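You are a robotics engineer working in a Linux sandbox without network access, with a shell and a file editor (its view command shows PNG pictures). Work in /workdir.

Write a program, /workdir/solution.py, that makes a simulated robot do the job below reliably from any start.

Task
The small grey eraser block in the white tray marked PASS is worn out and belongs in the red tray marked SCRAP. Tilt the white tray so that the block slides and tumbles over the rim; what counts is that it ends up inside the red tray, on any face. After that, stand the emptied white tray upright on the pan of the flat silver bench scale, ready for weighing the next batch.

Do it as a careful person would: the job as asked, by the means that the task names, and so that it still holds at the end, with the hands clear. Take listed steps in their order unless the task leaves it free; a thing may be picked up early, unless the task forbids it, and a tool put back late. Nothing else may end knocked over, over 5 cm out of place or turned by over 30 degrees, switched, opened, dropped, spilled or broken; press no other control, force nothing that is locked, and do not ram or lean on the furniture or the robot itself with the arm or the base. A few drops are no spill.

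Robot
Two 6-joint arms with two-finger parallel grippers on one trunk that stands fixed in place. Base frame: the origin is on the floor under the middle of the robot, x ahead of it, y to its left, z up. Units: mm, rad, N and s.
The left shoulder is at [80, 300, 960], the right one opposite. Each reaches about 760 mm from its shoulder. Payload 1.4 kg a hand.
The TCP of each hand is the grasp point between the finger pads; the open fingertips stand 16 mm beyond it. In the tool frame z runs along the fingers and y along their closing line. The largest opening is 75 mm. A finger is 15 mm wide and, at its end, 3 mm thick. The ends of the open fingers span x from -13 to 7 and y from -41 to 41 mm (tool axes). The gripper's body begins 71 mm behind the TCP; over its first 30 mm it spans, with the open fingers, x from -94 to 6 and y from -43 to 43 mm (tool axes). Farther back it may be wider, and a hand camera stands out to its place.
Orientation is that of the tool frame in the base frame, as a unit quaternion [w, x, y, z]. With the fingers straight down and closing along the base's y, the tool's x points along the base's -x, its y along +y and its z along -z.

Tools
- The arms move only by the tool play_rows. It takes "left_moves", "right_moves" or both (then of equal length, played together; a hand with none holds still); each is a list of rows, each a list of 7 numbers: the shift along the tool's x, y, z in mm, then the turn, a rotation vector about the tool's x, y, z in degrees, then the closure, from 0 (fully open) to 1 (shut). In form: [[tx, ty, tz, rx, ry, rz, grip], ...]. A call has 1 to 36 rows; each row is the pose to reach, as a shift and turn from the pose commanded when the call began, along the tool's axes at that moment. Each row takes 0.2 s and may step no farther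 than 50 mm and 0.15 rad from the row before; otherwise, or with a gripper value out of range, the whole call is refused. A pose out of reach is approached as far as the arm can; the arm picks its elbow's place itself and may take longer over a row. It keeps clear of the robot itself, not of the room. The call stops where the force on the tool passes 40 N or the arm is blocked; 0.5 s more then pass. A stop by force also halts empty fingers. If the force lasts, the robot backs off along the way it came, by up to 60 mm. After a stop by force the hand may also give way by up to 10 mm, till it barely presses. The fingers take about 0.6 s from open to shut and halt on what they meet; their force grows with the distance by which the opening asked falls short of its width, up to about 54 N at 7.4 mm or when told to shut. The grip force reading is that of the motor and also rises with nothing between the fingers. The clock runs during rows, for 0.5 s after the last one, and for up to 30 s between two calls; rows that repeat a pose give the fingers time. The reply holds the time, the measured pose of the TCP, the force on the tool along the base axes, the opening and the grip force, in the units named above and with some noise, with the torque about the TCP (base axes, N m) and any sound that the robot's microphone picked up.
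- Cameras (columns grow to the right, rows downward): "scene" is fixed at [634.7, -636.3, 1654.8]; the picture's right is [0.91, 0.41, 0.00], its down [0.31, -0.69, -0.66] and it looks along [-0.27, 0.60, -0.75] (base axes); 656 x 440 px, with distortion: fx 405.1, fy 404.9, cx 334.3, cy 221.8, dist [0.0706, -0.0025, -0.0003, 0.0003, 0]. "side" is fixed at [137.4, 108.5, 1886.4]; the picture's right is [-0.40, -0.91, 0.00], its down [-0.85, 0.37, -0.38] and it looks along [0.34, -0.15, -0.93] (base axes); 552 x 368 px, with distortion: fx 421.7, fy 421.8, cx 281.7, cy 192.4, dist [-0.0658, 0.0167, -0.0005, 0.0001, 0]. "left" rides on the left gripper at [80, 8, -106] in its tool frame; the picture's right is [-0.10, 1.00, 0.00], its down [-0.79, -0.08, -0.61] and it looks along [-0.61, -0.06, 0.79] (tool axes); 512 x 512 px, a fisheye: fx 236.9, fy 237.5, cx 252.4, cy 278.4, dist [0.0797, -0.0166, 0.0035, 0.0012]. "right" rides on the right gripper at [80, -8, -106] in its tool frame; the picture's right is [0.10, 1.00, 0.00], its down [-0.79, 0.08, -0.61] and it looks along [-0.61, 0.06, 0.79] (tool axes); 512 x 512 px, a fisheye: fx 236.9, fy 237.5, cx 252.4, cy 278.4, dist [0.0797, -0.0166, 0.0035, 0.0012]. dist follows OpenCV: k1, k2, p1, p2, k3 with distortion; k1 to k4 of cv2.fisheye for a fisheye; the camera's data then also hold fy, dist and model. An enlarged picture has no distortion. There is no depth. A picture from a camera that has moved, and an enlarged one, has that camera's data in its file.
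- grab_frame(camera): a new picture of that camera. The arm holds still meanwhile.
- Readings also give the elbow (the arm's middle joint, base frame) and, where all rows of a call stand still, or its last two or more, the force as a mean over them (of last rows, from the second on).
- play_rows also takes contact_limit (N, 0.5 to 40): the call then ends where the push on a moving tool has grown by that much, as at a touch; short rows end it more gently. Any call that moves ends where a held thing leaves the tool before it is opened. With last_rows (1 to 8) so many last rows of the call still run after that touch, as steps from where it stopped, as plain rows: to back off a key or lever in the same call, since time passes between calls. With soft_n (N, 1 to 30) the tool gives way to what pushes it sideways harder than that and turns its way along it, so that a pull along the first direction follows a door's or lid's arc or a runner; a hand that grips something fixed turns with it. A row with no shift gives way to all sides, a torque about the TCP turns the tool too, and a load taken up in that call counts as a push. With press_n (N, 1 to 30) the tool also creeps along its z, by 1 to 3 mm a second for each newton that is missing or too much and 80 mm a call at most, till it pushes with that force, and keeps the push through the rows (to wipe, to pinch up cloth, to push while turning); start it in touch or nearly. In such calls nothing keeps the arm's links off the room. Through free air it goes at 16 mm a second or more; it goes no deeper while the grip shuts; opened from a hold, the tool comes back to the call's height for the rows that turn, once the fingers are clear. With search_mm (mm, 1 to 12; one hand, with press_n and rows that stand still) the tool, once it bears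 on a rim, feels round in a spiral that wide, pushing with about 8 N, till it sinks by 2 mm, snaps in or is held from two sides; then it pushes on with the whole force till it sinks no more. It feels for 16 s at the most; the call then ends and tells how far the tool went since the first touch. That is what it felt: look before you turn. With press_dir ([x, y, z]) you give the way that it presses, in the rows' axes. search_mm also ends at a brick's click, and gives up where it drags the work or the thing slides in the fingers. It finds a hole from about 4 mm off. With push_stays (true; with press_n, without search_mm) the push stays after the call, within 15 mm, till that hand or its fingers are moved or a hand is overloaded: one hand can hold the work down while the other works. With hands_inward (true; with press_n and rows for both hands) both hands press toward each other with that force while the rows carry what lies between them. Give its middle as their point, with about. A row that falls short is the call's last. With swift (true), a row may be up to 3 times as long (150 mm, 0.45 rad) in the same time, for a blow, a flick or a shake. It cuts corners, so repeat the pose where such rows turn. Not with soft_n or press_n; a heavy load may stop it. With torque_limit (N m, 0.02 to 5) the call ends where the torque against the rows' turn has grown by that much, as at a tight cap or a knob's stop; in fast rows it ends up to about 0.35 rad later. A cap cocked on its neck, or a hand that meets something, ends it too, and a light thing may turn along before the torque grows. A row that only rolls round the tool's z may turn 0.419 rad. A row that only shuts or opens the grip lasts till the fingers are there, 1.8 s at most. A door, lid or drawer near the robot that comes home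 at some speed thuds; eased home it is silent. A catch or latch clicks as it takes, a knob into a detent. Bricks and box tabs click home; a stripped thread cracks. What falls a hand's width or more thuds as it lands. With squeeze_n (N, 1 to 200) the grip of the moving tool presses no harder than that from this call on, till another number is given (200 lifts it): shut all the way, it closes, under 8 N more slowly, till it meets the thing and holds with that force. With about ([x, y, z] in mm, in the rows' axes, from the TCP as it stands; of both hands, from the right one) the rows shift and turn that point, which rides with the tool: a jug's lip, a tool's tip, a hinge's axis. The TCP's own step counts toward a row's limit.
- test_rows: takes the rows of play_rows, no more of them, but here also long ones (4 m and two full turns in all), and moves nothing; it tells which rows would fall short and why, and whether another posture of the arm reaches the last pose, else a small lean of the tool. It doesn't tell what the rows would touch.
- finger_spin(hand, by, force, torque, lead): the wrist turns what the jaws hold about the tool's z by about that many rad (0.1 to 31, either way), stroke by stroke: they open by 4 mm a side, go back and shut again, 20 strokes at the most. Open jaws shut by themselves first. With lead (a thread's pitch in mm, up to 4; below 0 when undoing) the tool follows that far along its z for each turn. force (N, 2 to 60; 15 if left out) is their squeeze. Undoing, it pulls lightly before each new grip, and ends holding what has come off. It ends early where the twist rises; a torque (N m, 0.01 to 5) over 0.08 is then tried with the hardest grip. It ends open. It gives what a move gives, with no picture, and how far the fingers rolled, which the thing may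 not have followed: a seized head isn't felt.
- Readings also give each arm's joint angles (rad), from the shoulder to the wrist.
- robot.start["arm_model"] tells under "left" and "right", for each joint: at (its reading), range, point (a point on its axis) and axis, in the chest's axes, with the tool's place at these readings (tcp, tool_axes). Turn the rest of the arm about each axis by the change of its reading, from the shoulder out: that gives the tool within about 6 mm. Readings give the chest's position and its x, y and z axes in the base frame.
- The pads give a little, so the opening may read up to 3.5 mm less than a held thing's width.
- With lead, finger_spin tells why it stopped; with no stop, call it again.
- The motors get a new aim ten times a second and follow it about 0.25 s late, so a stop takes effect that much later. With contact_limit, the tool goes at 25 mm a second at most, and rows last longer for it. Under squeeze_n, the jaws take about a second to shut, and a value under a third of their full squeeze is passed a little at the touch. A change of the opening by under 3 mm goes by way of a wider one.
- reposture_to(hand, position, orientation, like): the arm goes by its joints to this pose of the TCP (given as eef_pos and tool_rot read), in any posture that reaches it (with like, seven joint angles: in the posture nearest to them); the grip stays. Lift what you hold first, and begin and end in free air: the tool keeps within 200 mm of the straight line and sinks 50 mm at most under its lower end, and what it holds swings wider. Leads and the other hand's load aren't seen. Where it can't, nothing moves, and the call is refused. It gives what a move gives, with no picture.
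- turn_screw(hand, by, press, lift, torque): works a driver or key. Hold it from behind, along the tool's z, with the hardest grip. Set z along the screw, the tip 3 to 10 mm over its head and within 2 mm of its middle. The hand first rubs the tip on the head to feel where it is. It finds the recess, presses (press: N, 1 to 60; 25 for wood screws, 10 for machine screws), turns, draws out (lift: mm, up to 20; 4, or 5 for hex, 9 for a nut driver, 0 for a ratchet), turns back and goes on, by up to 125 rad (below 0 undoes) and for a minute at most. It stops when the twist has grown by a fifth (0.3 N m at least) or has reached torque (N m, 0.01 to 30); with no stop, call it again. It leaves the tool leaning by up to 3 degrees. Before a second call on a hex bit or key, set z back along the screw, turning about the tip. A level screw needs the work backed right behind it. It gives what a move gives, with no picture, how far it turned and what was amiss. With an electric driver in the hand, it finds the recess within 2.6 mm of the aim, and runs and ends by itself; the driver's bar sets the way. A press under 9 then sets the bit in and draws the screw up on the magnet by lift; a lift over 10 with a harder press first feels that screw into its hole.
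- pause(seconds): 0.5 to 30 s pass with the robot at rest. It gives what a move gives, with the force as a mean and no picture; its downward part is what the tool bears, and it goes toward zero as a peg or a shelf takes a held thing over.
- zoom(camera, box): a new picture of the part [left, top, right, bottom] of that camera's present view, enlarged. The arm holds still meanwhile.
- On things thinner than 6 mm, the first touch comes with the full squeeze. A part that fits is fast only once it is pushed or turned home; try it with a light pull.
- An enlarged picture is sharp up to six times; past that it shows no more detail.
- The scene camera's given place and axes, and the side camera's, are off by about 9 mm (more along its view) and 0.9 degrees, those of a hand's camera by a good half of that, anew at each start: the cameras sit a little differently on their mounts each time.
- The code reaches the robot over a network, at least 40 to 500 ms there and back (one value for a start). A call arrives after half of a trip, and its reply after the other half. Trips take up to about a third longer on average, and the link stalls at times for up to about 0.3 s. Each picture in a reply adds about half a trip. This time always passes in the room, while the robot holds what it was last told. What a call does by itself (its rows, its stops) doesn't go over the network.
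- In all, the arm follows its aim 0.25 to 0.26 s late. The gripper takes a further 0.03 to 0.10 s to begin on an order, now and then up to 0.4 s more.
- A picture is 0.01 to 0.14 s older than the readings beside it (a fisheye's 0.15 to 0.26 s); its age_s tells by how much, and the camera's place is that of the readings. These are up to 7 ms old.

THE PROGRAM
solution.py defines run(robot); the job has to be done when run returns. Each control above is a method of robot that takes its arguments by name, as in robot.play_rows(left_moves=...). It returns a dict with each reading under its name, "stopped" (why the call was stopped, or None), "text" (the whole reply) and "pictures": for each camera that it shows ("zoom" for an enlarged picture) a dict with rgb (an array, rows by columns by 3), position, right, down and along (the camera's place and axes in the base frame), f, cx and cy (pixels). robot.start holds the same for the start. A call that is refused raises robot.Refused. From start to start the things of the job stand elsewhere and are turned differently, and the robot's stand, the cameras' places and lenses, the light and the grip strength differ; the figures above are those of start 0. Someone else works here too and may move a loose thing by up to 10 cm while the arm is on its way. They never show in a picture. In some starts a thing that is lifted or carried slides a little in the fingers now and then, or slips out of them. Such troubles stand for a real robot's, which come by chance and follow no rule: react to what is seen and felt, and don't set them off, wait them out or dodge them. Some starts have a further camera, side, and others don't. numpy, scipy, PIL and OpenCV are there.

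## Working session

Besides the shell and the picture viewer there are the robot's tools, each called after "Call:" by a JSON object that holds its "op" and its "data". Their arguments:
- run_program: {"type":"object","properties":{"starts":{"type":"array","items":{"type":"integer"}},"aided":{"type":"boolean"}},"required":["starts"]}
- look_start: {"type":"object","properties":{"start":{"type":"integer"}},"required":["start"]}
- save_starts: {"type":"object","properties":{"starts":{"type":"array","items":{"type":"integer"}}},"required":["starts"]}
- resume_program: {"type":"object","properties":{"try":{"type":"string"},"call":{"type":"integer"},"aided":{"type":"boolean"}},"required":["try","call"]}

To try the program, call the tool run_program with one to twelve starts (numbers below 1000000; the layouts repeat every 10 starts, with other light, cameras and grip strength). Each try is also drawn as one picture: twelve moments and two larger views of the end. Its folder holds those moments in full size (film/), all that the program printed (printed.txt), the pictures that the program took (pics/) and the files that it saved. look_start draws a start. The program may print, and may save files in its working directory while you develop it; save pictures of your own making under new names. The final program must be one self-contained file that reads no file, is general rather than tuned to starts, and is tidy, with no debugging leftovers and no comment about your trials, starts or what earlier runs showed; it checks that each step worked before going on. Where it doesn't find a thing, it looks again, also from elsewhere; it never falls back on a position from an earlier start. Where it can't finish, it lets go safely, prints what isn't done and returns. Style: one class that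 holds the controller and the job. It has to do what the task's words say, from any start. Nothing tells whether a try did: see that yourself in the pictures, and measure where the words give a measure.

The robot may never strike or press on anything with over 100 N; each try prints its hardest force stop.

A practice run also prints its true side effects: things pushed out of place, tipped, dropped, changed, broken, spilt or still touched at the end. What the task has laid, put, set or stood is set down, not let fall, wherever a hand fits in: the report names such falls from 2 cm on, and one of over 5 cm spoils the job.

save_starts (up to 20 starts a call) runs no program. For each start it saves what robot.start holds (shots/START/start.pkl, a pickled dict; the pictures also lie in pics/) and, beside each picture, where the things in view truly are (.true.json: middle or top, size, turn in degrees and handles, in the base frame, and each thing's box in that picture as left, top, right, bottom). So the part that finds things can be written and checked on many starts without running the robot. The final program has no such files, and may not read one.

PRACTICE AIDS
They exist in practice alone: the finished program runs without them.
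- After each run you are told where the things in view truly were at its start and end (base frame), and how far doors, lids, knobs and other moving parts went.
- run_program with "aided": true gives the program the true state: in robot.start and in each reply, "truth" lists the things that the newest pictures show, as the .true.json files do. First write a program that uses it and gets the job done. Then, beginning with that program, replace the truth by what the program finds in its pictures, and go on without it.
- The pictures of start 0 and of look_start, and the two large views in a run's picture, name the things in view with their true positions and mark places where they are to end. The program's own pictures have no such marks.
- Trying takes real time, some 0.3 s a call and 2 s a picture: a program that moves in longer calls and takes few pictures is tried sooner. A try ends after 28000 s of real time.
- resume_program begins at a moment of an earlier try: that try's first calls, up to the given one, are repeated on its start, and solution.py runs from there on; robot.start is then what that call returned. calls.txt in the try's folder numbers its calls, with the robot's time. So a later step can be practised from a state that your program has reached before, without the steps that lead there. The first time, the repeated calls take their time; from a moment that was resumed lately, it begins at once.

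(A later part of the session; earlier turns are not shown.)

```bash
cd /workdir && cat dev/job.py
```

```text
# ---------------------------------------------------------------- the job

class TrayJob:
    """Works in rounds: look at the bench, take the step that is due, and after any trouble look again."""

    def __init__(self, robot):
        self.robot = robot
        self.troubles = (RuntimeError, ValueError, robot.Refused)
        chest = np.array(robot.start['chest position'])
        self.arms = {hand: arm_geometry(robot.start['arm_model'][hand], chest) for hand in ('left', 'right')}
        self.fixed_cameras = [name for name in ('scene', 'side') if name in robot.start['pictures']]
        self.reported, self.joints, self.gap = {}, {}, {}
        self.note(robot.start)
        self.aim = dict(self.joints)
        self.closure = {hand: 0.0 for hand in self.arms}
        self.sightings = {hand: [] for hand in self.arms}
        self.camera_errors = {camera: [] for camera in (*self.fixed_cameras, *self.arms)}
        self.found, self.grasps_tried = {}, []
        self.load = None
        self.poured = self.set_on_pan = False

    # ------------------------------------------------------------ moving

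    def note(self, reply):
        self.pictures = {}
        for hand, arm in self.arms.items():
            pose = shift(*reply[f'{hand}_eef_pos'])
            pose[:3, :3] = Rotation.from_quat(np.roll(reply[f'{hand}_tool_rot'], -1)).as_matrix()
            self.reported[hand] = pose
            self.joints[hand] = joints_for(with_offset(arm, 0), pose)
            self.gap[hand] = reply[f'{hand}_finger_gap']

    def tool(self, hand):
        return tool_pose(self.arms[hand], self.joints[hand])

    def move(self, hand, path, speed=150.0, spin=28.0, dwell=0):
        """Drive the joints through the path, at most that many mm and degrees a second."""
        arm = with_offset(self.arms[hand], 0)
        steps = [self.aim[hand]]
        for joints in path:
            joints = nearest_joints(arm, tool_pose(arm, joints), joints)
            poses = tool_pose(arm, np.linspace(steps[-1], joints, 21))
            rates = norm(to_vector(inv(poses[:-1]) @ poses[1:]).reshape(20, 2, 3), axis=2).max(0) * 20
            count = int(max(rates / [speed, spin]) / ROW_TIME) + 1
            steps += list(np.linspace(steps[-1], joints, count + 1)[1:])
        steps = np.array(steps[1:] + steps[-1:] * dwell)
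        for batch in np.split(steps, range(36, len(steps), 36)):
            rows = to_vector(inv(tool_pose(arm, self.aim[hand])) @ tool_pose(arm, batch))
            reply = self.robot.play_rows(**{f'{hand}_moves': [[*row, self.closure[hand]] for row in rows.tolist()]})
            self.note(reply)
            self.aim[hand] = batch[-1]
            if reply['stopped']:
                self.aim[hand] = self.joints[hand]
                raise RuntimeError(reply['stopped'])
            if distance(self.reported[hand], tool_pose(arm, batch[-1])) > 45:
                raise RuntimeError(f'the {hand} hand did not arrive')
            if self.load and not holds_wall(self.gap[self.load.hand]):
                raise RuntimeError('the tray has left the fingers')

    def move_tool(self, hand, poses, **pace):
        self.move(hand, self.joint_path(hand, poses), **pace)

    def joint_path(self, hand, poses):
        path = [self.aim[hand]]
        for pose in poses:
            path.append(nearest_joints(self.arms[hand], pose, path[-1]))
        return path[1:]

    def settle(self, hand, pose, tries=3, speed=50.0):
        """Go to a pose nearby, making up for what the soft joints trail behind their aim."""
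        goal = nearest_joints(self.arms[hand], pose, self.joints[hand])
        for _ in range(tries):
            self.move(hand, [self.aim[hand] + goal - self.joints[hand]], speed=speed)
            if distance(self.tool(hand), pose) < 2.5:
                break

    def set_fingers(self, hand, closure):
        self.closure[hand] = closure
        self.move(hand, [self.aim[hand]], dwell=2)

    def park(self, hand, posture=PARKED):
        """Rise clear of the things on the bench, then take the posture."""
        tool = self.tool(hand)
        for height in np.arange(CLEAR_HEIGHT, tool[2, 3], -12):
            with suppress(RuntimeError):
                self.settle(hand, raised(tool, height - tool[2, 3]), tries=1, speed=80.0)
                break
        posture = np.multiply(posture, [1 if hand == 'left' else -1, 1, 1, 1, 1, 1])
        if np.abs(self.aim[hand] - posture).max() > 0.1:
            self.move(hand, [posture])

    # ------------------------------------------------------------ looking

    def look(self, camera, box=None):
        if box is not None:
            picture = self.robot.zoom(camera=camera, box=box.ravel().tolist())['pictures']['zoom']
        else:
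            if camera not in self.pictures:
                self.pictures[camera] = self.robot.grab_frame(camera=camera)['pictures'][camera]
            picture = self.pictures[camera]
        correction = self.tool(camera) @ inv(self.reported[camera]) if camera in self.arms else np.eye(4)
        blockers = [arm_spheres(arm, self.joints[hand], self.gap[hand]) for hand, arm in self.arms.items()]
        return make_view(picture, correction, np.vstack(blockers))

    def look_past_load(self, camera, box=None):
        view = self.look(camera, box)
        if not self.load:
            return view
        return with_blockers(view, tray_spheres(self.tool(self.load.hand) @ inv(self.load.grasp)))

    def bias(self, camera):
        """The shift that sets a camera's findings right: its latest error, kept near the usual one."""
        errors = self.camera_errors[camera] or [np.zeros(2)]
        usual = np.median(errors, 0)
        return shift(*np.clip(errors[-1], usual - 15, usual + 15), 0)

    def place_of(self, shape):
        found = self.found[shape]
        return self.bias(found.camera) @ found.place if found.sighted is None else found.sighted

    def holds_block(self, tray):
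        return tray in self.found and self.found[tray].block is not None

    def level_under(self, shape, pose):
        on_scale = shape is WHITE and SCALE in self.found and covers(SCALE, self.place_of(SCALE), pose[:3, 3])
        return BENCH + SCALE.height * on_scale

    def find(self, camera, shape, last_seen=None):
        """Search a whole picture for a thing and confirm it in an enlargement; None if it isn't there."""
        view = self.look(camera)
        tilt = 1.0 if camera in self.fixed_cameras else 3.0
        doubt = np.array([8, 8, 12, tilt, tilt, 4])
        matches = [recognise(view, shape, guess, guess, doubt, 16) for guess in candidates(view, shape)]
        guesses = [] if last_seen is None else [inv(self.bias(camera)) @ last_seen]
        guesses += [pose for pose, score in sorted(matches, key=lambda match: -match[1])[:3] if score > 0.04]
        found, best = None, 0.42
        for guess in guesses:
            pixels = project(view, ring(shape, guess, 35))
            box = np.clip([pixels.min(0), pixels.max(0)], 0, view['light'].shape[::-1]).astype(int)
            if np.any(box[1] - box[0] < 20):
                continue
            close = self.look(camera, box)
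            pose, score = recognise(close, shape, guess, guess, doubt, 22)
            if score > best:
                best, level = score, self.level_under(shape, self.bias(camera) @ pose)
                x, y, _ = along_ray(close['eye'], apply(pose, shape.height * UP), level + shape.height)
                found = SimpleNamespace(camera=camera, view=view, box=box, fitted=pose, sighted=None,
                                        place=shift(x, y, level) @ turn('z', yaw_of(pose)),
                                        block=None if shape is SCALE else block_in(close, pose))
            if score > 0.6:
                break
        return found

    def survey(self):
        """Find the scale, both trays and the block; for what isn't seen, use the hands' cameras too."""
        last_seen = {shape: self.place_of(shape) for shape in self.found}
        self.found = {}
        for posture in (PARKED, *LOOKOUTS):
            for hand in self.arms:
                self.park(hand, posture)
            for camera in self.fixed_cameras + list(self.arms) * (posture is not PARKED):
                for shape in (SCALE, RED, WHITE):
                    if shape not in self.found or (shape is not SCALE and not self.block_seen()):
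                        found = self.find(camera, shape, last_seen.get(shape))
                        if found and (shape not in self.found or found.block is not None):
                            self.found[shape] = found
                if len(self.found) == 3 and self.block_seen():
                    return
        for hand in self.arms:
            self.park(hand)
        missing = [shape.name for shape in (SCALE, RED, WHITE) if shape not in self.found]
        if missing:
            raise RuntimeError('not found: ' + ', '.join(missing))

    def block_seen(self):
        return self.holds_block(RED) or self.holds_block(WHITE)

    def sight(self, hand, shape, guess):
        """A thing's pose by the hand's camera, or None.

        The guess stands unless the picture fits clearly better farther off. Each sighting calibrates
        the arm, and tells the error of the camera that had found the thing.
        """
        arm, tool, view = self.arms[hand], self.tool(hand), self.look_past_load(hand)
        wrist = shift(*apply(tool, -arm.hand))
        pose, score = recognise(view, shape, guess, wrist, np.repeat((4, 1.5), 3), 20)
        wider = [recognise(view, shape, shift(*step, 0) @ guess, wrist, np.repeat((16, 3.5), 3), 58)
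                 for step in product((-50, 0, 50) if share_shown(view, shape, guess) > 0.55 else (0,), repeat=2)]
        pose, score = max([(pose, score + 0.04), *wider], key=lambda match: match[1])
        if score < shape.sure:
            return None
        in_tool = inv(tool) @ aligned(pose, guess)
        self.sightings[hand].append((self.joints[hand], in_tool, self.level_under(shape, pose)))
        arm.offset = joint_offsets(arm, self.sightings[hand])
        pose, found = self.tool(hand) @ in_tool, self.found[shape]
        if found.sighted is None and found.camera in self.fixed_cameras and distance(pose, found.place) < 60:
            self.camera_errors[found.camera].append(pose[:2, 3] - found.place[:2, 3])
        found.sighted = pose
        return pose

    def sight_tray(self, hand, guess):
        tray = self.sight(hand, WHITE, guess)
        if tray is None:
            raise RuntimeError('the white tray is not where it was')
        return tray

    def has_moved(self, shape):
        """Whether the fixed camera that found the thing now looks in vain for its outline there."""
        found = self.found[shape]
        view = self.look_past_load(found.camera, found.box)
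        _, support = fit(view, shape, found.fitted, found.fitted, np.full(6, 0.3), 5)
        return support < 0.3 and share_shown(view, shape, found.fitted) > 0.4

    def sight_goal(self, shape):
        """Where the red tray or the scale is. The loaded hand sees too little of the scale to be asked alone."""
        found = self.found[shape]
        doubtful = self.sight(self.load.hand, shape, self.place_of(shape)) is None or shape is SCALE
        if found.camera in self.arms and found.sighted is None:
            raise RuntimeError(f'the {shape.name} is not in view')
        if found.camera in self.fixed_cameras and doubtful and self.has_moved(shape):
            raise RuntimeError(f'the {shape.name} was moved')
        return self.place_of(shape)

    def check_load(self):
        """Measure how the tray sits in the fingers."""
        tool = self.tool(self.load.hand)
        pose, support = fit(self.look(self.load.hand), WHITE, tool @ inv(self.load.grasp), tool,
                            np.array([6, 2, 6, 1.2, 2.8, 1.2]), 28)
        if support < 0.28:
            raise RuntimeError('the tray does not sit in the fingers as it should')
        self.load.grasp = inv(pose) @ tool

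    # ------------------------------------------------------------ handling the white tray

    def pick(self, hand, tray, grasp):
        """Pinch a wall of the tray and lift it."""
        self.grasps_tried.append(tray @ grasp)
        self.closure[hand], self.set_on_pan = AJAR, False
        self.move_tool(hand, [raised(tray, LOOK_HEIGHT) @ grasp])
        expected = self.sight_tray(hand, tray)
        self.settle(hand, expected @ shift(0, 0, 38) @ grasp)
        tray = self.sight_tray(hand, expected)
        if distance(tray, expected) > 15:
            raise RuntimeError('the white tray was moved')
        self.settle(hand, tray @ grasp)
        if distance(self.tool(hand), tray @ grasp) > 11:
            raise RuntimeError("the fingers did not get down to the tray's wall")
        self.set_fingers(hand, SHUT)
        if not holds_wall(self.gap[hand]):
            raise RuntimeError("the fingers missed the tray's wall")
        self.load = SimpleNamespace(hand=hand, grasp=grasp, place=tray, block_y=0.0, trail=[])
        self.settle(hand, raised(tray, 30) @ grasp, tries=1)
        self.load.trail.append(self.aim[hand])
        self.check_load()

    def follow(self, path):
        """Move the loaded arm, keeping the way back."""
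        self.load.trail += list(path)
        self.move(self.load.hand, path, speed=100.0, spin=20.0)

    def go_back(self):
        hand, trail = self.load.hand, self.load.trail
        if trail:
            nearest = norm(trail - self.aim[hand], axis=1).argmin()
            self.move(hand, trail[nearest::-1], speed=110.0, spin=22.0)

    def put(self, place):
        """Stand the held tray on the place, let go and leave."""
        self.move_tool(self.load.hand, [raised(place, 26) @ self.load.grasp], speed=60.0)
        self.check_load()
        self.lower(place)

    def lower(self, place):
        hand, grasp = self.load.hand, self.load.grasp
        self.settle(hand, raised(place, 12) @ grasp)
        self.settle(hand, raised(place, -2) @ grasp, tries=2, speed=30.0)
        self.load, self.found[WHITE].sighted = None, place
        self.set_fingers(hand, AJAR)
        self.park(hand)

    def take_aim(self):
        """Measure the tilted tray and the block in it; return where the red tray is."""
        self.check_load()
        load = self.load
        block_y = block_sideways(self.look(load.hand), self.tool(load.hand) @ inv(load.grasp))
        load.block_y = load.block_y if block_y is None else block_y
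        return self.sight_goal(RED)

    def tilt_over(self, *legs):
        arm = self.arms[self.load.hand]
        path, _ = tilt_path(arm, self.aim[self.load.hand], self.load.grasp, legs, self.load.block_y)
        if margin(arm, path).min() < -8:
            raise RuntimeError('the red tray is out of reach')
        return path

    def pour(self, hand, tray, grasp):
        """Tip the block into the red tray and stand the white one back."""
        self.pick(hand, tray, grasp)
        arm, place = self.arms[hand], self.load.place
        path = self.tilt_over((place, TILT_OVER_PLACE), (self.place_of(RED), TILT_OVER_RED))
        self.follow(path[:len(TILT_OVER_PLACE)])

        red = self.take_aim()
        for _ in range(3):
            self.follow(self.tilt_over((red, TILT_OVER_RED))[:2])
            expected, red = red, self.take_aim()
            if distance(red, expected) < 20:
                break
        else:
            raise RuntimeError('the red tray keeps moving')

        path = self.tilt_over((red, TILT_OVER_RED[2:]))
        brink = tool_pose(arm, path[0])
        self.settle(hand, brink, tries=2)
        path = path[[1, 2, 2]] + self.aim[hand] - self.joints[hand]
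        path[-1, 4] = np.copysign(arm.high[4], path[-1, 4])
        self.poured = True
        self.move(hand, path, spin=8.0, dwell=4)
        self.move_tool(hand, [raised(brink, 20)])
        self.go_back()
        self.put(place)

    def carry(self, goal):
        """Carry the tray level to above the goal, making up for the arm's sag."""
        hand, poses = self.load.hand, carry_poses(self.load.place, goal) @ self.load.grasp
        self.settle(hand, poses[0], tries=2)
        self.follow(np.array(self.joint_path(hand, poses)) + self.aim[hand] - self.joints[hand])

    def relocate(self, hand, tray, grasp, goal):
        """Stand the tray elsewhere on the bench."""
        self.pick(hand, tray, grasp)
        goal = shift(*(self.load.place[:2, 3] - tray[:2, 3]), 0) @ goal
        self.carry(goal)
        self.put(goal)

    def weigh(self, hand, tray, grasp, goal):
        """Stand the tray on the scale's pan."""
        self.pick(hand, tray, grasp)
        self.carry(aligned(pan_pose(self.place_of(SCALE)), goal))
        self.check_load()
        self.put(aligned(pan_pose(self.sight_goal(SCALE)), goal))
        self.set_on_pan = True

    # ------------------------------------------------------------ choosing how

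    def hindrance(self, tray, tool):
        """A cost for what is in the gripper's way; infinite for a grasp that was tried twice."""
        tried = sum(distance(tool, other) < 25 and norm(to_vector(inv(tool) @ other)[3:]) < 8
                    for other in self.grasps_tried)
        obstacles = [(shape, self.place_of(shape)) for shape in (RED, SCALE)]
        if self.holds_block(WHITE):
            obstacles.append((BLOCK, tray @ shift(*self.found[WHITE].block, 0)))
        depth = intrusion(tool, obstacles)
        return depth if depth < 9 and tried < 2 else np.inf

    def plan_pour(self, tray, least_margin):
        """Hand, tray frame with x to the pouring end, and grasp; None if no arm can do it from there."""
        plans = []
        for (hand, arm), spin, side in product(self.arms.items(), (0, 180), (1, -1)):
            start, grasp = tray @ turn('z', spin), grasp_pose(0, side, *POUR_PINCH)
            joints = joints_for(arm, raised(start, [0, 30, LOOK_HEIGHT]) @ grasp)
            if margin(arm, joints).min() > least_margin:
                legs = [(start, TILT_OVER_PLACE), (self.place_of(RED), TILT_OVER_RED)]
                path, cost = tilt_path(arm, joints[1], grasp, legs)
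                cost += 20 * self.hindrance(tray, start @ grasp)
                if margin(arm, path).min() > least_margin / 2 - 4 and cost < np.inf:
                    plans.append((cost, hand, start, grasp))
        return min(plans, key=lambda plan: plan[0])[1:] if plans else None

    def plan_carry(self, tray, goal, least_margin):
        """Hand, tray, grasp and goal for moving the tray level; None if no arm can."""
        plans = []
        for end in (goal, goal @ turn('z', 180)):
            poses = np.array([tray, raised(tray, LOOK_HEIGHT), *carry_poses(tray, end), end, raised(end, 45)])
            for (hand, arm), quarter, side, pinch in product(self.arms.items(), range(4), (1, -1), CARRY_PINCHES):
                grasp = grasp_pose(quarter, side, *pinch)
                room = margin(arm, joints_for(arm, poses @ grasp)).min()
                if room > least_margin:
                    cost = 3 * CARRY_PINCHES.index(pinch) - 5 * (quarter % 2) - min(room, 12)
                    cost += 2 * (self.hindrance(tray, tray @ grasp) + self.hindrance(end, end @ grasp))
                    plans += [(cost, hand, tray, grasp, end)] if cost < np.inf else []
        return min(plans, key=lambda plan: plan[0])[1:] if plans else None

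    def plan_weighing(self, tray, least_margin):
        return self.plan_carry(tray, pan_pose(self.place_of(SCALE)), least_margin)

    def free_places(self):
        """Bare places on the bench near the white tray, the nearest first."""
        found, tray = self.found[WHITE], upright(self.place_of(WHITE), BENCH)
        view, unbias = with_blockers(found.view, tray_spheres(found.place)), inv(self.bias(found.camera))
        footprint = grid(np.arange(-84, 85, 4.0), np.arange(-66, 67, 4.0), 0.0)
        steps = product(range(-60, 61, 20), range(-160, 161, 20), range(-90, 90, 15))
        for dx, dy, spin in sorted(steps, key=lambda step: norm(step)):
            place = shift(dx, dy, 0) @ tray @ turn('z', spin)
            points = apply(place, footprint)
            if not any(covers(shape, self.place_of(shape), points, 15).any() for shape in (RED, SCALE)):
                edges = np.hypot(*np.gradient(seen(view, 'light', apply(unbias, points))))
                if np.sum(np.nan_to_num(edges)[~covers(WHITE, tray, points, 28)] > 0.09) < 10:
                    yield place

    # ------------------------------------------------------------ the steps

    def take_step(self, planner, step):
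        """Take the step from where the tray stands, or else move the tray to where an arm can take it.

        Returns False if neither is possible.
        """
        tray = self.place_of(WHITE)
        for least_margin in (4, -3):
            plan = planner(tray, least_margin)
            if plan:
                step(*plan)
                return True
            for place in self.free_places():
                plan = planner(place, least_margin + 9) and self.plan_carry(tray, place, least_margin)
                if plan:
                    self.relocate(*plan)
                    return True
            self.grasps_tried.clear()
        print('Trouble: no arm reaches far enough.')
        return False

    def tray_emptied(self):
        return self.poured and (self.holds_block(RED) or not self.holds_block(WHITE))

    def tray_on_pan(self):
        """Whether the tray was set on the pan and stands in its middle, judged by one camera if possible."""
        if not self.set_on_pan or WHITE not in self.found or SCALE not in self.found:
            return False
        camera = self.found[WHITE].camera
        if self.found[SCALE].camera != camera:
            self.found[SCALE] = self.find(camera, SCALE, self.place_of(SCALE)) or self.found[SCALE]
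        pan = pan_pose(self.place_of(SCALE))
        x, y, *_, yaw = to_vector(inv(pan) @ aligned(self.place_of(WHITE), pan))
        return abs(x) < 15 and abs(y) < 25 and abs(yaw) < 15

    def recover(self):
        """Stand a held tray back where it was, and take the hands clear."""
        if self.load and holds_wall(self.gap[self.load.hand]):
            with suppress(*self.troubles):
                self.go_back()
            with suppress(*self.troubles):
                self.lower(self.load.place)
        self.load = None
        for hand in self.arms:
            with suppress(*self.troubles):
                if self.closure[hand] == SHUT:
                    self.set_fingers(hand, AJAR)
                self.park(hand)

    def run(self):
        for _ in range(ROUNDS):
            try:
                self.survey()
                step = (self.plan_weighing, self.weigh) if self.tray_emptied() else (self.plan_pour, self.pour)
                if (self.tray_emptied() and self.tray_on_pan()) or not self.take_step(*step):
                    break
            except self.troubles as trouble:
                print(f'Trouble: {trouble}.')
                self.recover()
        checks = {'the block is not seen in the red tray': self.holds_block(RED),
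                  'the white tray is not on the scale': self.tray_on_pan()}
        undone = [what for what, done in checks.items() if not done]
        print(f"Not done: {'; '.join(undone)}." if undone else 'Done.')


def run(robot):
    TrayJob(robot).run()
```

```bash
cd /workdir && cat dev/lib.py
```

```text
"""Tip the eraser block from the white tray into the red one, then stand the white tray on the scale.

Poses are 4x4 matrices in the base frame, lengths are in mm and angles in degrees.
A thing's frame lies in the middle of its underside, with x along its length.
"""
from collections import namedtuple
from contextlib import suppress
from itertools import product
from types import SimpleNamespace

import cv2
import numpy as np
from numpy.linalg import inv, norm
from scipy.ndimage import maximum_filter1d
from scipy.optimize import least_squares
from scipy.spatial.transform import Rotation

BENCH = 900.0
UP = np.array([0.0, 0.0, 1.0])

# Rounded boxes. `foot` is the inset and the height of the lower edge, `channel` the picture channel that
# shows the outline best, `darker` the weight of edges at which the thing is darker than its background,
# and `sure` the least score at which a sighting by a hand's camera is believed.
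Shape = namedtuple('Shape', 'name half height corner foot channel darker sure')
WHITE = Shape('white tray', (75.0, 57.5), 35.0, corner=11.0, foot=(2.0, 1.0), channel='light', darker=0.3, sure=0.3)
RED = Shape('red tray', (75.0, 57.5), 35.0, corner=11.0, foot=(2.0, 1.0), channel='red', darker=0.0, sure=0.45)
SCALE = Shape('scale', (110.0, 85.0), 18.0, corner=20.0, foot=(0.0, 12.5), channel='light', darker=1.0, sure=0.17)
WALL = 3.0
BLOCK = SimpleNamespace(half=(22.0, 22.0), height=38.0)
TARE_BUTTON = np.array([-86.0, -55.0, 19.0])
PAN_MIDDLE = (18.0, 0.0, 18.0)
TRAY_CORNERS = np.array(list(product((-75, 75), (-57.5, 57.5), (0, 35))))

ROUNDS = 14
ROW_TIME = 0.2
HAND_CAMERA = (80.0, 0.0, -106.0)
OPENING = 75.0
AJAR, SHUT = 0.62, 1.0
LOOK_HEIGHT, CARRY_HEIGHT = 70.0, 45.0
CLEAR_HEIGHT = BENCH + 90.0
# Postures of the left arm, mirrored for the right: out of the cameras' way, and for looking around.
PARKED = (15, -132, 102, 70, 0, 0)
LOOKOUTS = ((-12, -110, 80, 75, 0, 0), (50, -125, 95, 75, -40, 0))


# ---------------------------------------------------------------- poses

def turn(axis, angle):
    i, j = {'x': (1, 2), 'y': (2, 0), 'z': (0, 1)}[axis]
    pose = np.zeros(np.shape(angle) + (4, 4)) + np.eye(4)
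    pose[..., i, i] = pose[..., j, j] = np.cos(np.radians(angle))
    pose[..., j, i] = np.sin(np.radians(angle))
    pose[..., i, j] = -pose[..., j, i]
    return pose


def shift(x, y, z):
    pose = np.zeros(np.broadcast(x, y, z).shape + (4, 4)) + np.eye(4)
    pose[..., 0, 3], pose[..., 1, 3], pose[..., 2, 3] = x, y, z
    return pose


def raised(pose, height):
    return shift(0, 0, height) @ pose


def to_vector(pose):
    """Shift and rotation vector of a pose."""
    spin = Rotation.from_matrix(pose[..., :3, :3]).as_rotvec()
    return np.concatenate([pose[..., :3, 3], np.degrees(spin)], -1)


def from_vector(vector):
    pose = shift(*vector[:3])
    pose[:3, :3] = Rotation.from_rotvec(np.radians(vector[3:])).as_matrix()
    return pose


def yaw_of(pose):
    return np.degrees(np.arctan2(pose[1, 0], pose[0, 0]))


def upright(pose, level):
    return shift(pose[0, 3], pose[1, 3], level) @ turn('z', yaw_of(pose))


def aligned(pose, like):
    """The pose, or the same turned end for end, whichever points as `like` does."""
    return pose @ turn('z', 180 * (pose[:3, 0] @ like[:3, 0] < 0))


def apply(pose, points):
    return np.asarray(points) @ pose[:3, :3].T + pose[:3, 3]


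def unit(vectors):
    return vectors / (norm(vectors, axis=-1, keepdims=True) + 1e-9)


def distance(pose, other):
    return norm(pose[:3, 3] - other[:3, 3])


def along_ray(eye, point, height):
    """Where the line of sight through a point has that height."""
    return eye + (point - eye) * (height - eye[2]) / (point[2] - eye[2])


def grid(xs, ys, z):
    return np.stack(np.broadcast_arrays(xs[:, None], ys[None], z), -1)


# ---------------------------------------------------------------- kinematics
# Joints: azimuth, shoulder, elbow, wrist pitch, wrist swing, roll. `arm.offset` is what the
# true angles differ by from those that the motors report.

def arm_geometry(model, chest):
    used = [i for i, axis in enumerate(model['axis']) if np.any(axis)]
    points, axes = np.array(model['point'])[used] + chest, np.array(model['axis'])[used]
    tool = shift(*(np.array(model['tcp']) + chest))
    tool[:3, :3] = Rotation.from_matrix(np.array(model['tool_axes']).T).as_matrix()
    wrist = points[5] + axes[5] * ((points[4] - points[5]) @ axes[5])
    links = [norm(points[1, :2] - points[0, :2]), norm(points[2] - points[1]),
             norm(points[3] - points[2]), norm(wrist - points[3])]
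    arm = SimpleNamespace(base=np.array([*points[0, :2], points[1, 2]]), links=links,
                          hand=-apply(inv(tool), wrist), offset=np.zeros(6))
    joints = joints_for(arm, tool)
    frame = turn('z', joints[0]) @ turn('y', joints[1:4].sum())
    sense = np.sign(np.sum(axes * [UP, *[frame[:3, 1]] * 3, frame[:3, 2], tool[:3, 2]], 1))
    travel = np.degrees(np.array(model['range']) - np.array(model['at'])[:, None])[used]
    arm.low, arm.high = np.sort(joints[:, None] + sense[:, None] * travel).T + [[1.0], [-1.0]]
    arm.low[2] = 12.0
    return arm


def joints_for(arm, pose):
    """Joint angles for tool poses; NaN where the arm is too short."""
    neck, upper, fore, link = arm.links
    axes = pose[..., :3, :3]
    wrist = pose[..., :3, 3] - axes @ arm.hand - arm.base
    azimuth = np.arctan2(wrist[..., 1], wrist[..., 0])
    axes = turn('z', -np.degrees(azimuth))[..., :3, :3] @ axes
    pitch = np.arctan2(-axes[..., 2, 2], axes[..., 0, 2])
    swing = np.arcsin(np.clip(axes[..., 1, 2], -1, 1))
    roll = np.arctan2(axes[..., 1, 0], axes[..., 1, 1])
    out = np.hypot(wrist[..., 0], wrist[..., 1]) - neck - link * np.cos(pitch)
    rise = wrist[..., 2] + link * np.sin(pitch)
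    with np.errstate(invalid='ignore'):
        elbow = np.arccos((out ** 2 + rise ** 2 - upper ** 2 - fore ** 2) / (2 * upper * fore))
    shoulder = -np.arctan2(rise, out) - np.arctan2(fore * np.sin(elbow), upper + fore * np.cos(elbow))
    angles = np.stack([azimuth, shoulder, elbow, pitch - shoulder - elbow, swing, roll], -1)
    return np.degrees(angles) - arm.offset


def chain(arm, joints):
    """Frames at the shoulder, the elbow, the two wrist joints and the tool."""
    angles = np.moveaxis(joints + arm.offset, -1, 0)
    frames = [shift(*arm.base)]
    for axis, angle, length in zip('zyyy', angles, arm.links):
        frames.append(frames[-1] @ turn(axis, angle) @ shift(length, 0, 0))
    hand = turn('z', angles[4]) @ turn('x', angles[5]) @ turn('y', 90) @ shift(*arm.hand)
    return frames[1:] + [frames[-1] @ hand]


def tool_pose(arm, joints):
    return chain(arm, joints)[-1]


def with_offset(arm, offset):
    return SimpleNamespace(**{**vars(arm), 'offset': offset})


def margin(arm, joints):
    """Degrees left to the nearest joint limit; a nearly straight elbow counts as one."""
    room = np.minimum(joints - arm.low - [0, 0, 10, 0, 0, 0], arm.high - joints).min(-1)
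    return np.nan_to_num(room, nan=-40.0)


def nearest_joints(arm, pose, near):
    """Joint angles within the limits, giving up some orientation if need be."""
    joints = joints_for(arm, pose)
    if np.all((joints >= arm.low) & (joints <= arm.high)):
        return joints
    miss = least_squares(lambda q: to_vector(inv(pose) @ tool_pose(arm, q)),
                         np.clip(near, arm.low + 0.1, arm.high - 0.1), bounds=(arm.low, arm.high))
    if norm(miss.fun[:3]) > 8 or norm(miss.fun[3:]) > 12:
        raise RuntimeError('a pose is out of reach')
    return miss.x


def joint_offsets(arm, sightings):
    """Offsets with which the things that the hand has seen stand upright at their known levels."""
    joints, in_tool, levels = map(np.array, zip(*sightings))

    def misfit(offset):
        things = tool_pose(with_offset(arm, offset), joints) @ in_tool
        return np.r_[(things[:, 2, 3] - levels) / 3, things[:, :2, 2].ravel() / 0.02,
                     offset / [1.0, 1.5, 1.5, 3.0, 3.0, 3.0]]
    return least_squares(misfit, arm.offset, loss='soft_l1').x


def gripper_spheres(tool, gap):
    """Spheres (x, y, z, radius) that cover a gripper."""
    finger = ((-1, 2, 10, 7), (-6, 5, -4, 11), (-12, 9, -22, 17), (-14, 12, -46, 22),
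              (-35, 6, -28, 18), (-50, 8, -46, 24), (-80, 8, -54, 14))
    parts = [(-44, 0, -122, 36)]
    for side in (-1, 1):
        parts += [(x, side * (gap / 2 + y), z, radius) for x, y, z, radius in finger]
        parts += [(x, side * y, -72, 22) for x in (-14, -44, -74) for y in (12, 36)]
    parts = np.array(parts, float)
    return np.c_[apply(tool, parts[:, :3]), parts[:, 3]]


def arm_spheres(arm, joints, gap):
    *frames, tool = chain(arm, joints)
    knots = [[*frame[:3, 3], 48] for frame in frames]
    return np.vstack([*(np.linspace(a, b, 6) for a, b in zip(knots, knots[1:])), gripper_spheres(tool, gap)])


def tray_spheres(pose):
    centres = apply(pose, grid(np.linspace(-58, 58, 6), np.linspace(-41, 41, 5), 17.5).reshape(-1, 3))
    return np.c_[centres, np.full(len(centres), 25.0)]


# ---------------------------------------------------------------- pictures

def make_view(picture, correction, blockers):
    """A picture with its corrected camera pose, its channels and the spheres that may hide things."""
    camera = shift(*picture['position'])
    camera[:3, :3] = np.transpose([picture[axis] for axis in ('right', 'down', 'along')])
    camera = correction @ camera
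    r, g, b = cv2.split(cv2.GaussianBlur(picture['rgb'].astype(np.float32), (0, 0), 0.7))
    return dict(picture, camera=camera, eye=camera[:3, 3], blockers=blockers, r=r, g=g, b=b,
                light=np.log(g + 0.25 * r + 0.5 * b + 15), red=(r - 2 * g + b) / 200)


def with_blockers(view, spheres):
    return dict(view, blockers=np.vstack([view['blockers'], spheres]))


def project(view, points):
    """Pixel columns and rows; far outside the picture for points beyond the lens's field."""
    x, y, z = np.moveaxis(apply(inv(view['camera']), points), -1, 0)
    across = np.hypot(x, y) + 1e-9
    angle = np.arctan2(across, z)
    dist = view.get('dist')
    if view.get('model') == 'fisheye':
        gain = angle * np.polyval([*dist[::-1], 1], angle ** 2) / across
    else:
        gain = 1 / np.maximum(z, 1)
        if dist is not None:
            gain = gain * np.polyval([dist[4], dist[1], dist[0], 1], (across * gain) ** 2)
    pixels = np.stack([view['f'] * x * gain + view['cx'], view.get('fy', view['f']) * y * gain + view['cy']], -1)
    return np.where(angle[..., None] < 1.1, pixels, -1e4).astype(np.float32)


def sample(view, channel, points):
    """A channel's values at points in the room; NaN outside the picture."""
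    pixels = project(view, points).reshape(-1, points.shape[-2], 2)
    values = cv2.remap(view[channel], pixels, None, cv2.INTER_LINEAR, borderValue=np.nan)
    return values.reshape(points.shape[:-1])


def hidden(view, points):
    rays = points - view['eye']
    centres, radii = view['blockers'][:, :3] - view['eye'], view['blockers'][:, 3]
    along = unit(rays) @ centres.T
    struck = np.sum(centres ** 2, 1) - along ** 2 < radii ** 2
    return np.any(struck & (along > 0) & (along < norm(rays, axis=-1)[..., None] + 0.3 * radii), -1)


def seen(view, channel, points):
    """Like sample, and NaN too where the robot or its load is in the way."""
    return np.where(hidden(view, points), np.nan, sample(view, channel, points))


def typical(values):
    values = values[np.isfinite(values)]
    return np.median(values) if len(values) > 3 else np.nan


def circle():
    angles = np.linspace(0, 2 * np.pi, 16, endpoint=False)
    return np.stack([np.cos(angles), np.sin(angles), 0 * angles], 1)


def perimeter(shape, step=5.0):
    """Points round a shape's footprint, with their outward normals."""
    points, normals = [], []
    for side in range(4):
        a, b = np.roll(shape.half, side) - shape.corner
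        count, bends = int(2 * b / step), max(4, int(1.6 * shape.corner / step))
        along = np.r_[(np.arange(count) + 0.5) / count * 2 * b - b, [b] * bends]
        bend = np.r_[[0.0] * count, (np.arange(bends) + 0.5) / bends * 90]
        frames = turn('z', 90 * side) @ shift(a, along, 0) @ turn('z', bend) @ shift(shape.corner, 0, 0)
        points.append(frames[:, :3, 3])
        normals.append(frames[:, :3, 0])
    return np.vstack(points), np.vstack(normals)


def ring(shape, pose, outset):
    """Points at the height of a shape's top, that far outside its edge."""
    points, normals = perimeter(shape)
    return apply(pose, points + outset * normals + shape.height * UP)


def share_shown(view, shape, pose):
    return np.isfinite(seen(view, shape.channel, ring(shape, pose, 0))).mean()


def outline(shape, pose, eye):
    """The edges that show from the eye: points, tangents, and directions across them into the thing."""
    points, out = perimeter(shape)
    eye = apply(inv(pose), eye)
    tangents, ups = np.cross(UP, out), np.tile(UP, (len(points), 1))
    top, foot = points + shape.height * UP, points - shape.foot[0] * out + shape.foot[1] * UP
    rise = unit(top - foot)
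    facing = np.sum(np.cross(tangents, rise) * (eye - top), 1) > 0
    above, below = eye[2] > shape.height, eye[2] < 0
    edges = [(top, tangents, -out if above else -ups, facing != above),
             (foot, tangents, -out if below else ups, facing != below)]
    if above and shape is WHITE:
        edges.append((top - WALL * out, tangents, out, np.ones(len(points), bool)))
    if above and shape is not RED:
        edges.append((top, tangents, -out, facing))
    for height in np.arange(4, shape.height - shape.foot[1] - 1, 4):
        wall = foot + height * rise
        edges.append(((wall + np.roll(wall, 1, 0)) / 2, rise, -out, facing != np.roll(facing, 1)))
    points, tangents, inward = (np.vstack([edge[i][edge[3]] for edge in edges]) for i in range(3))
    across = unit(np.cross(points - eye, tangents))
    across *= np.where(np.sum(across * inward, 1) < 0, -1, 1)[:, None]
    return apply(pose, points), tangents @ pose[:3, :3].T, across @ pose[:3, :3].T


def edge_profiles(view, shape, pose, offsets):
    """For each visible outline point, how strong an edge the picture has at each offset across it."""
    points, tangents, across = outline(shape, pose, view['eye'])
    visible = np.isfinite(seen(view, shape.channel, points))
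    points, tangents, across = points[visible], tangents[visible], across[visible]
    if len(points) < 12:
        return points, across, None
    step = offsets[1] - offsets[0]
    pixel = np.median(norm(points - view['eye'], axis=1)) / view['f']
    span = max(1, round(max(0.6, pixel) / step))
    offsets = offsets[0] + np.arange(-span, len(offsets) + span) * step
    lines = points[:, None] + offsets[:, None] * across[:, None]
    values = np.mean([sample(view, shape.channel, lines + t * tangents[:, None]) for t in (-1.7, 0, 1.7)], 0)
    slope = np.nan_to_num(values[:, 2 * span:] - values[:, :-2 * span])
    strength = 0
    for sign, weight in ((1, 1.0), (-1, shape.darker)):
        rise = np.maximum(sign * slope, 0)
        peak = rise >= maximum_filter1d(rise, 2 * span + 1, axis=1)
        strength = strength + weight * peak * rise ** 2 / (rise ** 2 + 0.01)
    return points, across, strength


def apparent_shares(points, across, eye):
    """Weights that count an edge in the picture once, however many outline points fall on it."""
    rays, distances = unit(points - eye), norm(points - eye, axis=1)
    overlap = np.exp((rays @ rays.T - 1) * (distances[:, None] / 2.0) ** 2)
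    return 1 / np.sum(overlap * (across @ across.T > 0), 1)


def fit(view, shape, guess, pivot, doubt, reach):
    """Fit a shape's outline to a picture; return the pose and the share of the outline borne out.

    `doubt` is the expected error of the guess along and about the axes of `pivot`,
    `reach` the greatest distance at which edges are looked for.
    """
    random = np.random.default_rng(0)

    def pose_at(state):
        return pivot @ from_vector(state * doubt) @ inv(pivot) @ guess

    def align(state, reach, blurs, starts):
        """The distinct best matches near a state, as (score, support, state)."""
        offsets = np.linspace(-reach, reach, 97)
        points, across, strength = edge_profiles(view, shape, pose_at(state), offsets)
        if strength is None:
            return [(-np.inf, 0.0, state)]
        shares = apparent_shares(points, across, view['eye'])
        levers = np.cross(points - apply(pivot, state[:3] * doubt[:3]), across) * np.radians(1)
        slopes = np.hstack([across @ pivot[:3, :3], levers @ pivot[:3, :3]]) * doubt
        steps = 1.5 * random.standard_normal((starts, 6)) * (np.arange(starts) > 0)[:, None]
        steps /= np.maximum(1, np.sqrt(np.mean((steps @ slopes.T) ** 2, 1)) / (0.5 * reach))[:, None]

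        def look_up(table):
            columns = np.rint((steps @ slopes.T / reach + 1) * 48).astype(int)
            return table[np.arange(len(table)), np.clip(columns, 0, 96)] * (np.abs(columns - 48) <= 48)

        for blur in blurs:
            kernel = np.exp(-0.5 * ((offsets[:, None] - offsets) / blur) ** 2)
            mass = strength @ kernel
            pull = (strength * offsets) @ kernel / (mass + 1e-9)
            trust = shares[:, None] * mass / (mass + 0.3) / (4 * blur ** 2)
            for _ in range(4):
                weights = look_up(trust)
                normal = (slopes.T * weights[:, None]) @ slopes + np.eye(6)
                steps = np.linalg.solve(normal, ((weights * look_up(pull)) @ slopes - state)[..., None])[..., 0]
        support = look_up(np.minimum(mass, 1)) @ shares
        scores = support - 0.18 * shares.sum() - 0.6 * np.sum((state + steps) ** 2, 1)
        matches, open_starts = [], np.ones(starts, bool)
        while open_starts.any() and len(matches) < 8:
            best = np.argmax(np.where(open_starts, scores, -np.inf))
            matches.append((scores[best], support[best] / shares.sum(), state + steps[best]))
            open_starts &= np.mean(((steps - steps[best]) @ slopes.T) ** 2, 1) > (0.12 * reach) ** 2
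        return matches

    rough = align(np.zeros(6), reach, (0.12 * reach, 0.08 * reach, 0.05 * reach, 0.03 * reach + 0.5), 300)
    fine = []
    for state in [np.zeros(6)] + [match[2] for match in rough]:
        state = align(state, 9.0, (2.0, 1.3, 0.8), 20)[0][2]
        fine += align(state, 5.0, (0.8, 0.6), 1)
    _, support, state = max(fine, key=lambda match: match[0])
    return pose_at(state), support


def candidates(view, shape, count=6, cell=3.0):
    """Upright poses on the bench at which the picture's edges best match the shape's top."""
    xs, ys = np.arange(150, 950, cell), np.arange(-750, 750, cell)
    down, right = np.gradient(sample(view, shape.channel, grid(xs, ys, BENCH + shape.height)))
    edges = np.nan_to_num(down + 1j * right)
    edges = edges ** 2 / (np.abs(edges) ** 2 + 0.03 ** 2)
    edges = [cv2.GaussianBlur(part.astype(np.float32), (0, 0), 0.8) for part in (edges.real, edges.imag)]
    points, normals = (part @ [1, 1j, 0] for part in perimeter(shape, cell))
    radius = int(np.abs(points).max() / cell) + 2
    yaws, scores = np.arange(0, 180, 3), []
    for spin in np.exp(1j * np.radians(yaws)):
        cells = np.round(points * spin / cell) + radius * (1 + 1j)
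        kernel = np.zeros((2 * radius + 1,) * 2, np.complex64)
        np.add.at(kernel, (cells.real.astype(int), cells.imag.astype(int)), (normals * spin) ** 2)
        scores.append(sum(cv2.filter2D(part, -1, weights.copy(), borderType=cv2.BORDER_CONSTANT)
                          for part, weights in zip(edges, (kernel.real, kernel.imag))))
    best, best_yaw = np.max(scores, 0), yaws[np.argmax(scores, 0)]
    for _ in range(count):
        i, j = np.unravel_index(best.argmax(), best.shape)
        yield shift(xs[i], ys[j], BENCH) @ turn('z', best_yaw[i, j])
        best[max(0, i - 16):i + 17, max(0, j - 16):j + 17] = -np.inf


def likeness(view, shape, pose):
    """How much a fitted pose looks like the thing in colour and marks, from 0 to 1."""
    redness = typical(seen(view, 'red', ring(shape, pose, -8)))
    if shape is RED:
        score = (redness - 0.5) / 0.25
    elif shape is WHITE:
        rim = seen(view, 'light', ring(shape, pose, -1.5)) - sample(view, 'light', ring(shape, pose, 7))
        score = min(typical(rim) / 0.24, (0.7 - redness) / 0.15)
    else:
        face, button = (seen(view, 'light', apply(pose, TARE_BUTTON + r * circle())) for r in (14, 6.5))
        score = np.percentile(face - button, 25) / 0.25
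    return float(np.clip(np.nan_to_num(score, nan=0.45), 0, 1))


def recognise(view, shape, guess, pivot, doubt, reach):
    """Fit a thing, either end first; return its pose and how sure the find is."""
    pose, support = fit(view, shape, guess, pivot, doubt, reach)
    pose = max(pose, pose @ turn('z', 180), key=lambda end: likeness(view, shape, end)) if shape is SCALE else pose
    return pose, support * likeness(view, shape, pose)


def block_in(view, tray):
    """Where in a tray the block lies, in the tray's frame, or None: only the block has sharp edges there."""
    points = grid(np.arange(-66, 67, 2.0), np.arange(-48, 49, 2.0), WHITE.height)
    colours = np.stack([seen(view, channel, apply(tray, points)) for channel in 'rgb'])
    slopes = norm(np.hypot(*np.gradient(colours, axis=(1, 2))), axis=0) / typical(colours.max(0))
    edges = points[np.nan_to_num(slopes) > 0.09]
    if len(edges) < 220:
        return None
    middle, eye = np.percentile(edges, (3, 97), axis=0).mean(0), apply(inv(tray), view['eye'])
    return along_ray(eye, middle, BLOCK.height / 2)[:2]


def block_sideways(view, tray):
    """How far aside the block lies in the held, tilted tray, where it shows as a dark band over the near rim."""
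    eye = apply(inv(tray), view['eye'])
    rim = eye[2] + (WHITE.height - eye[2]) * (eye[0] - 12) / (eye[0] + WHITE.half[0])
    ys = np.sign(eye[1]) * np.arange(-62, 55.0)
    light = sample(view, 'light', apply(tray, grid(np.array([12.0]), ys, (max(rim, 20) + 37) / 2)))[0]
    contrasts = np.nan_to_num([light[i:i + 5].mean() - np.percentile(light[i + 9:i + 47], 85) for i in range(68)])
    return ys[contrasts.argmax() + 29] if contrasts.max() > 0.2 else None
```

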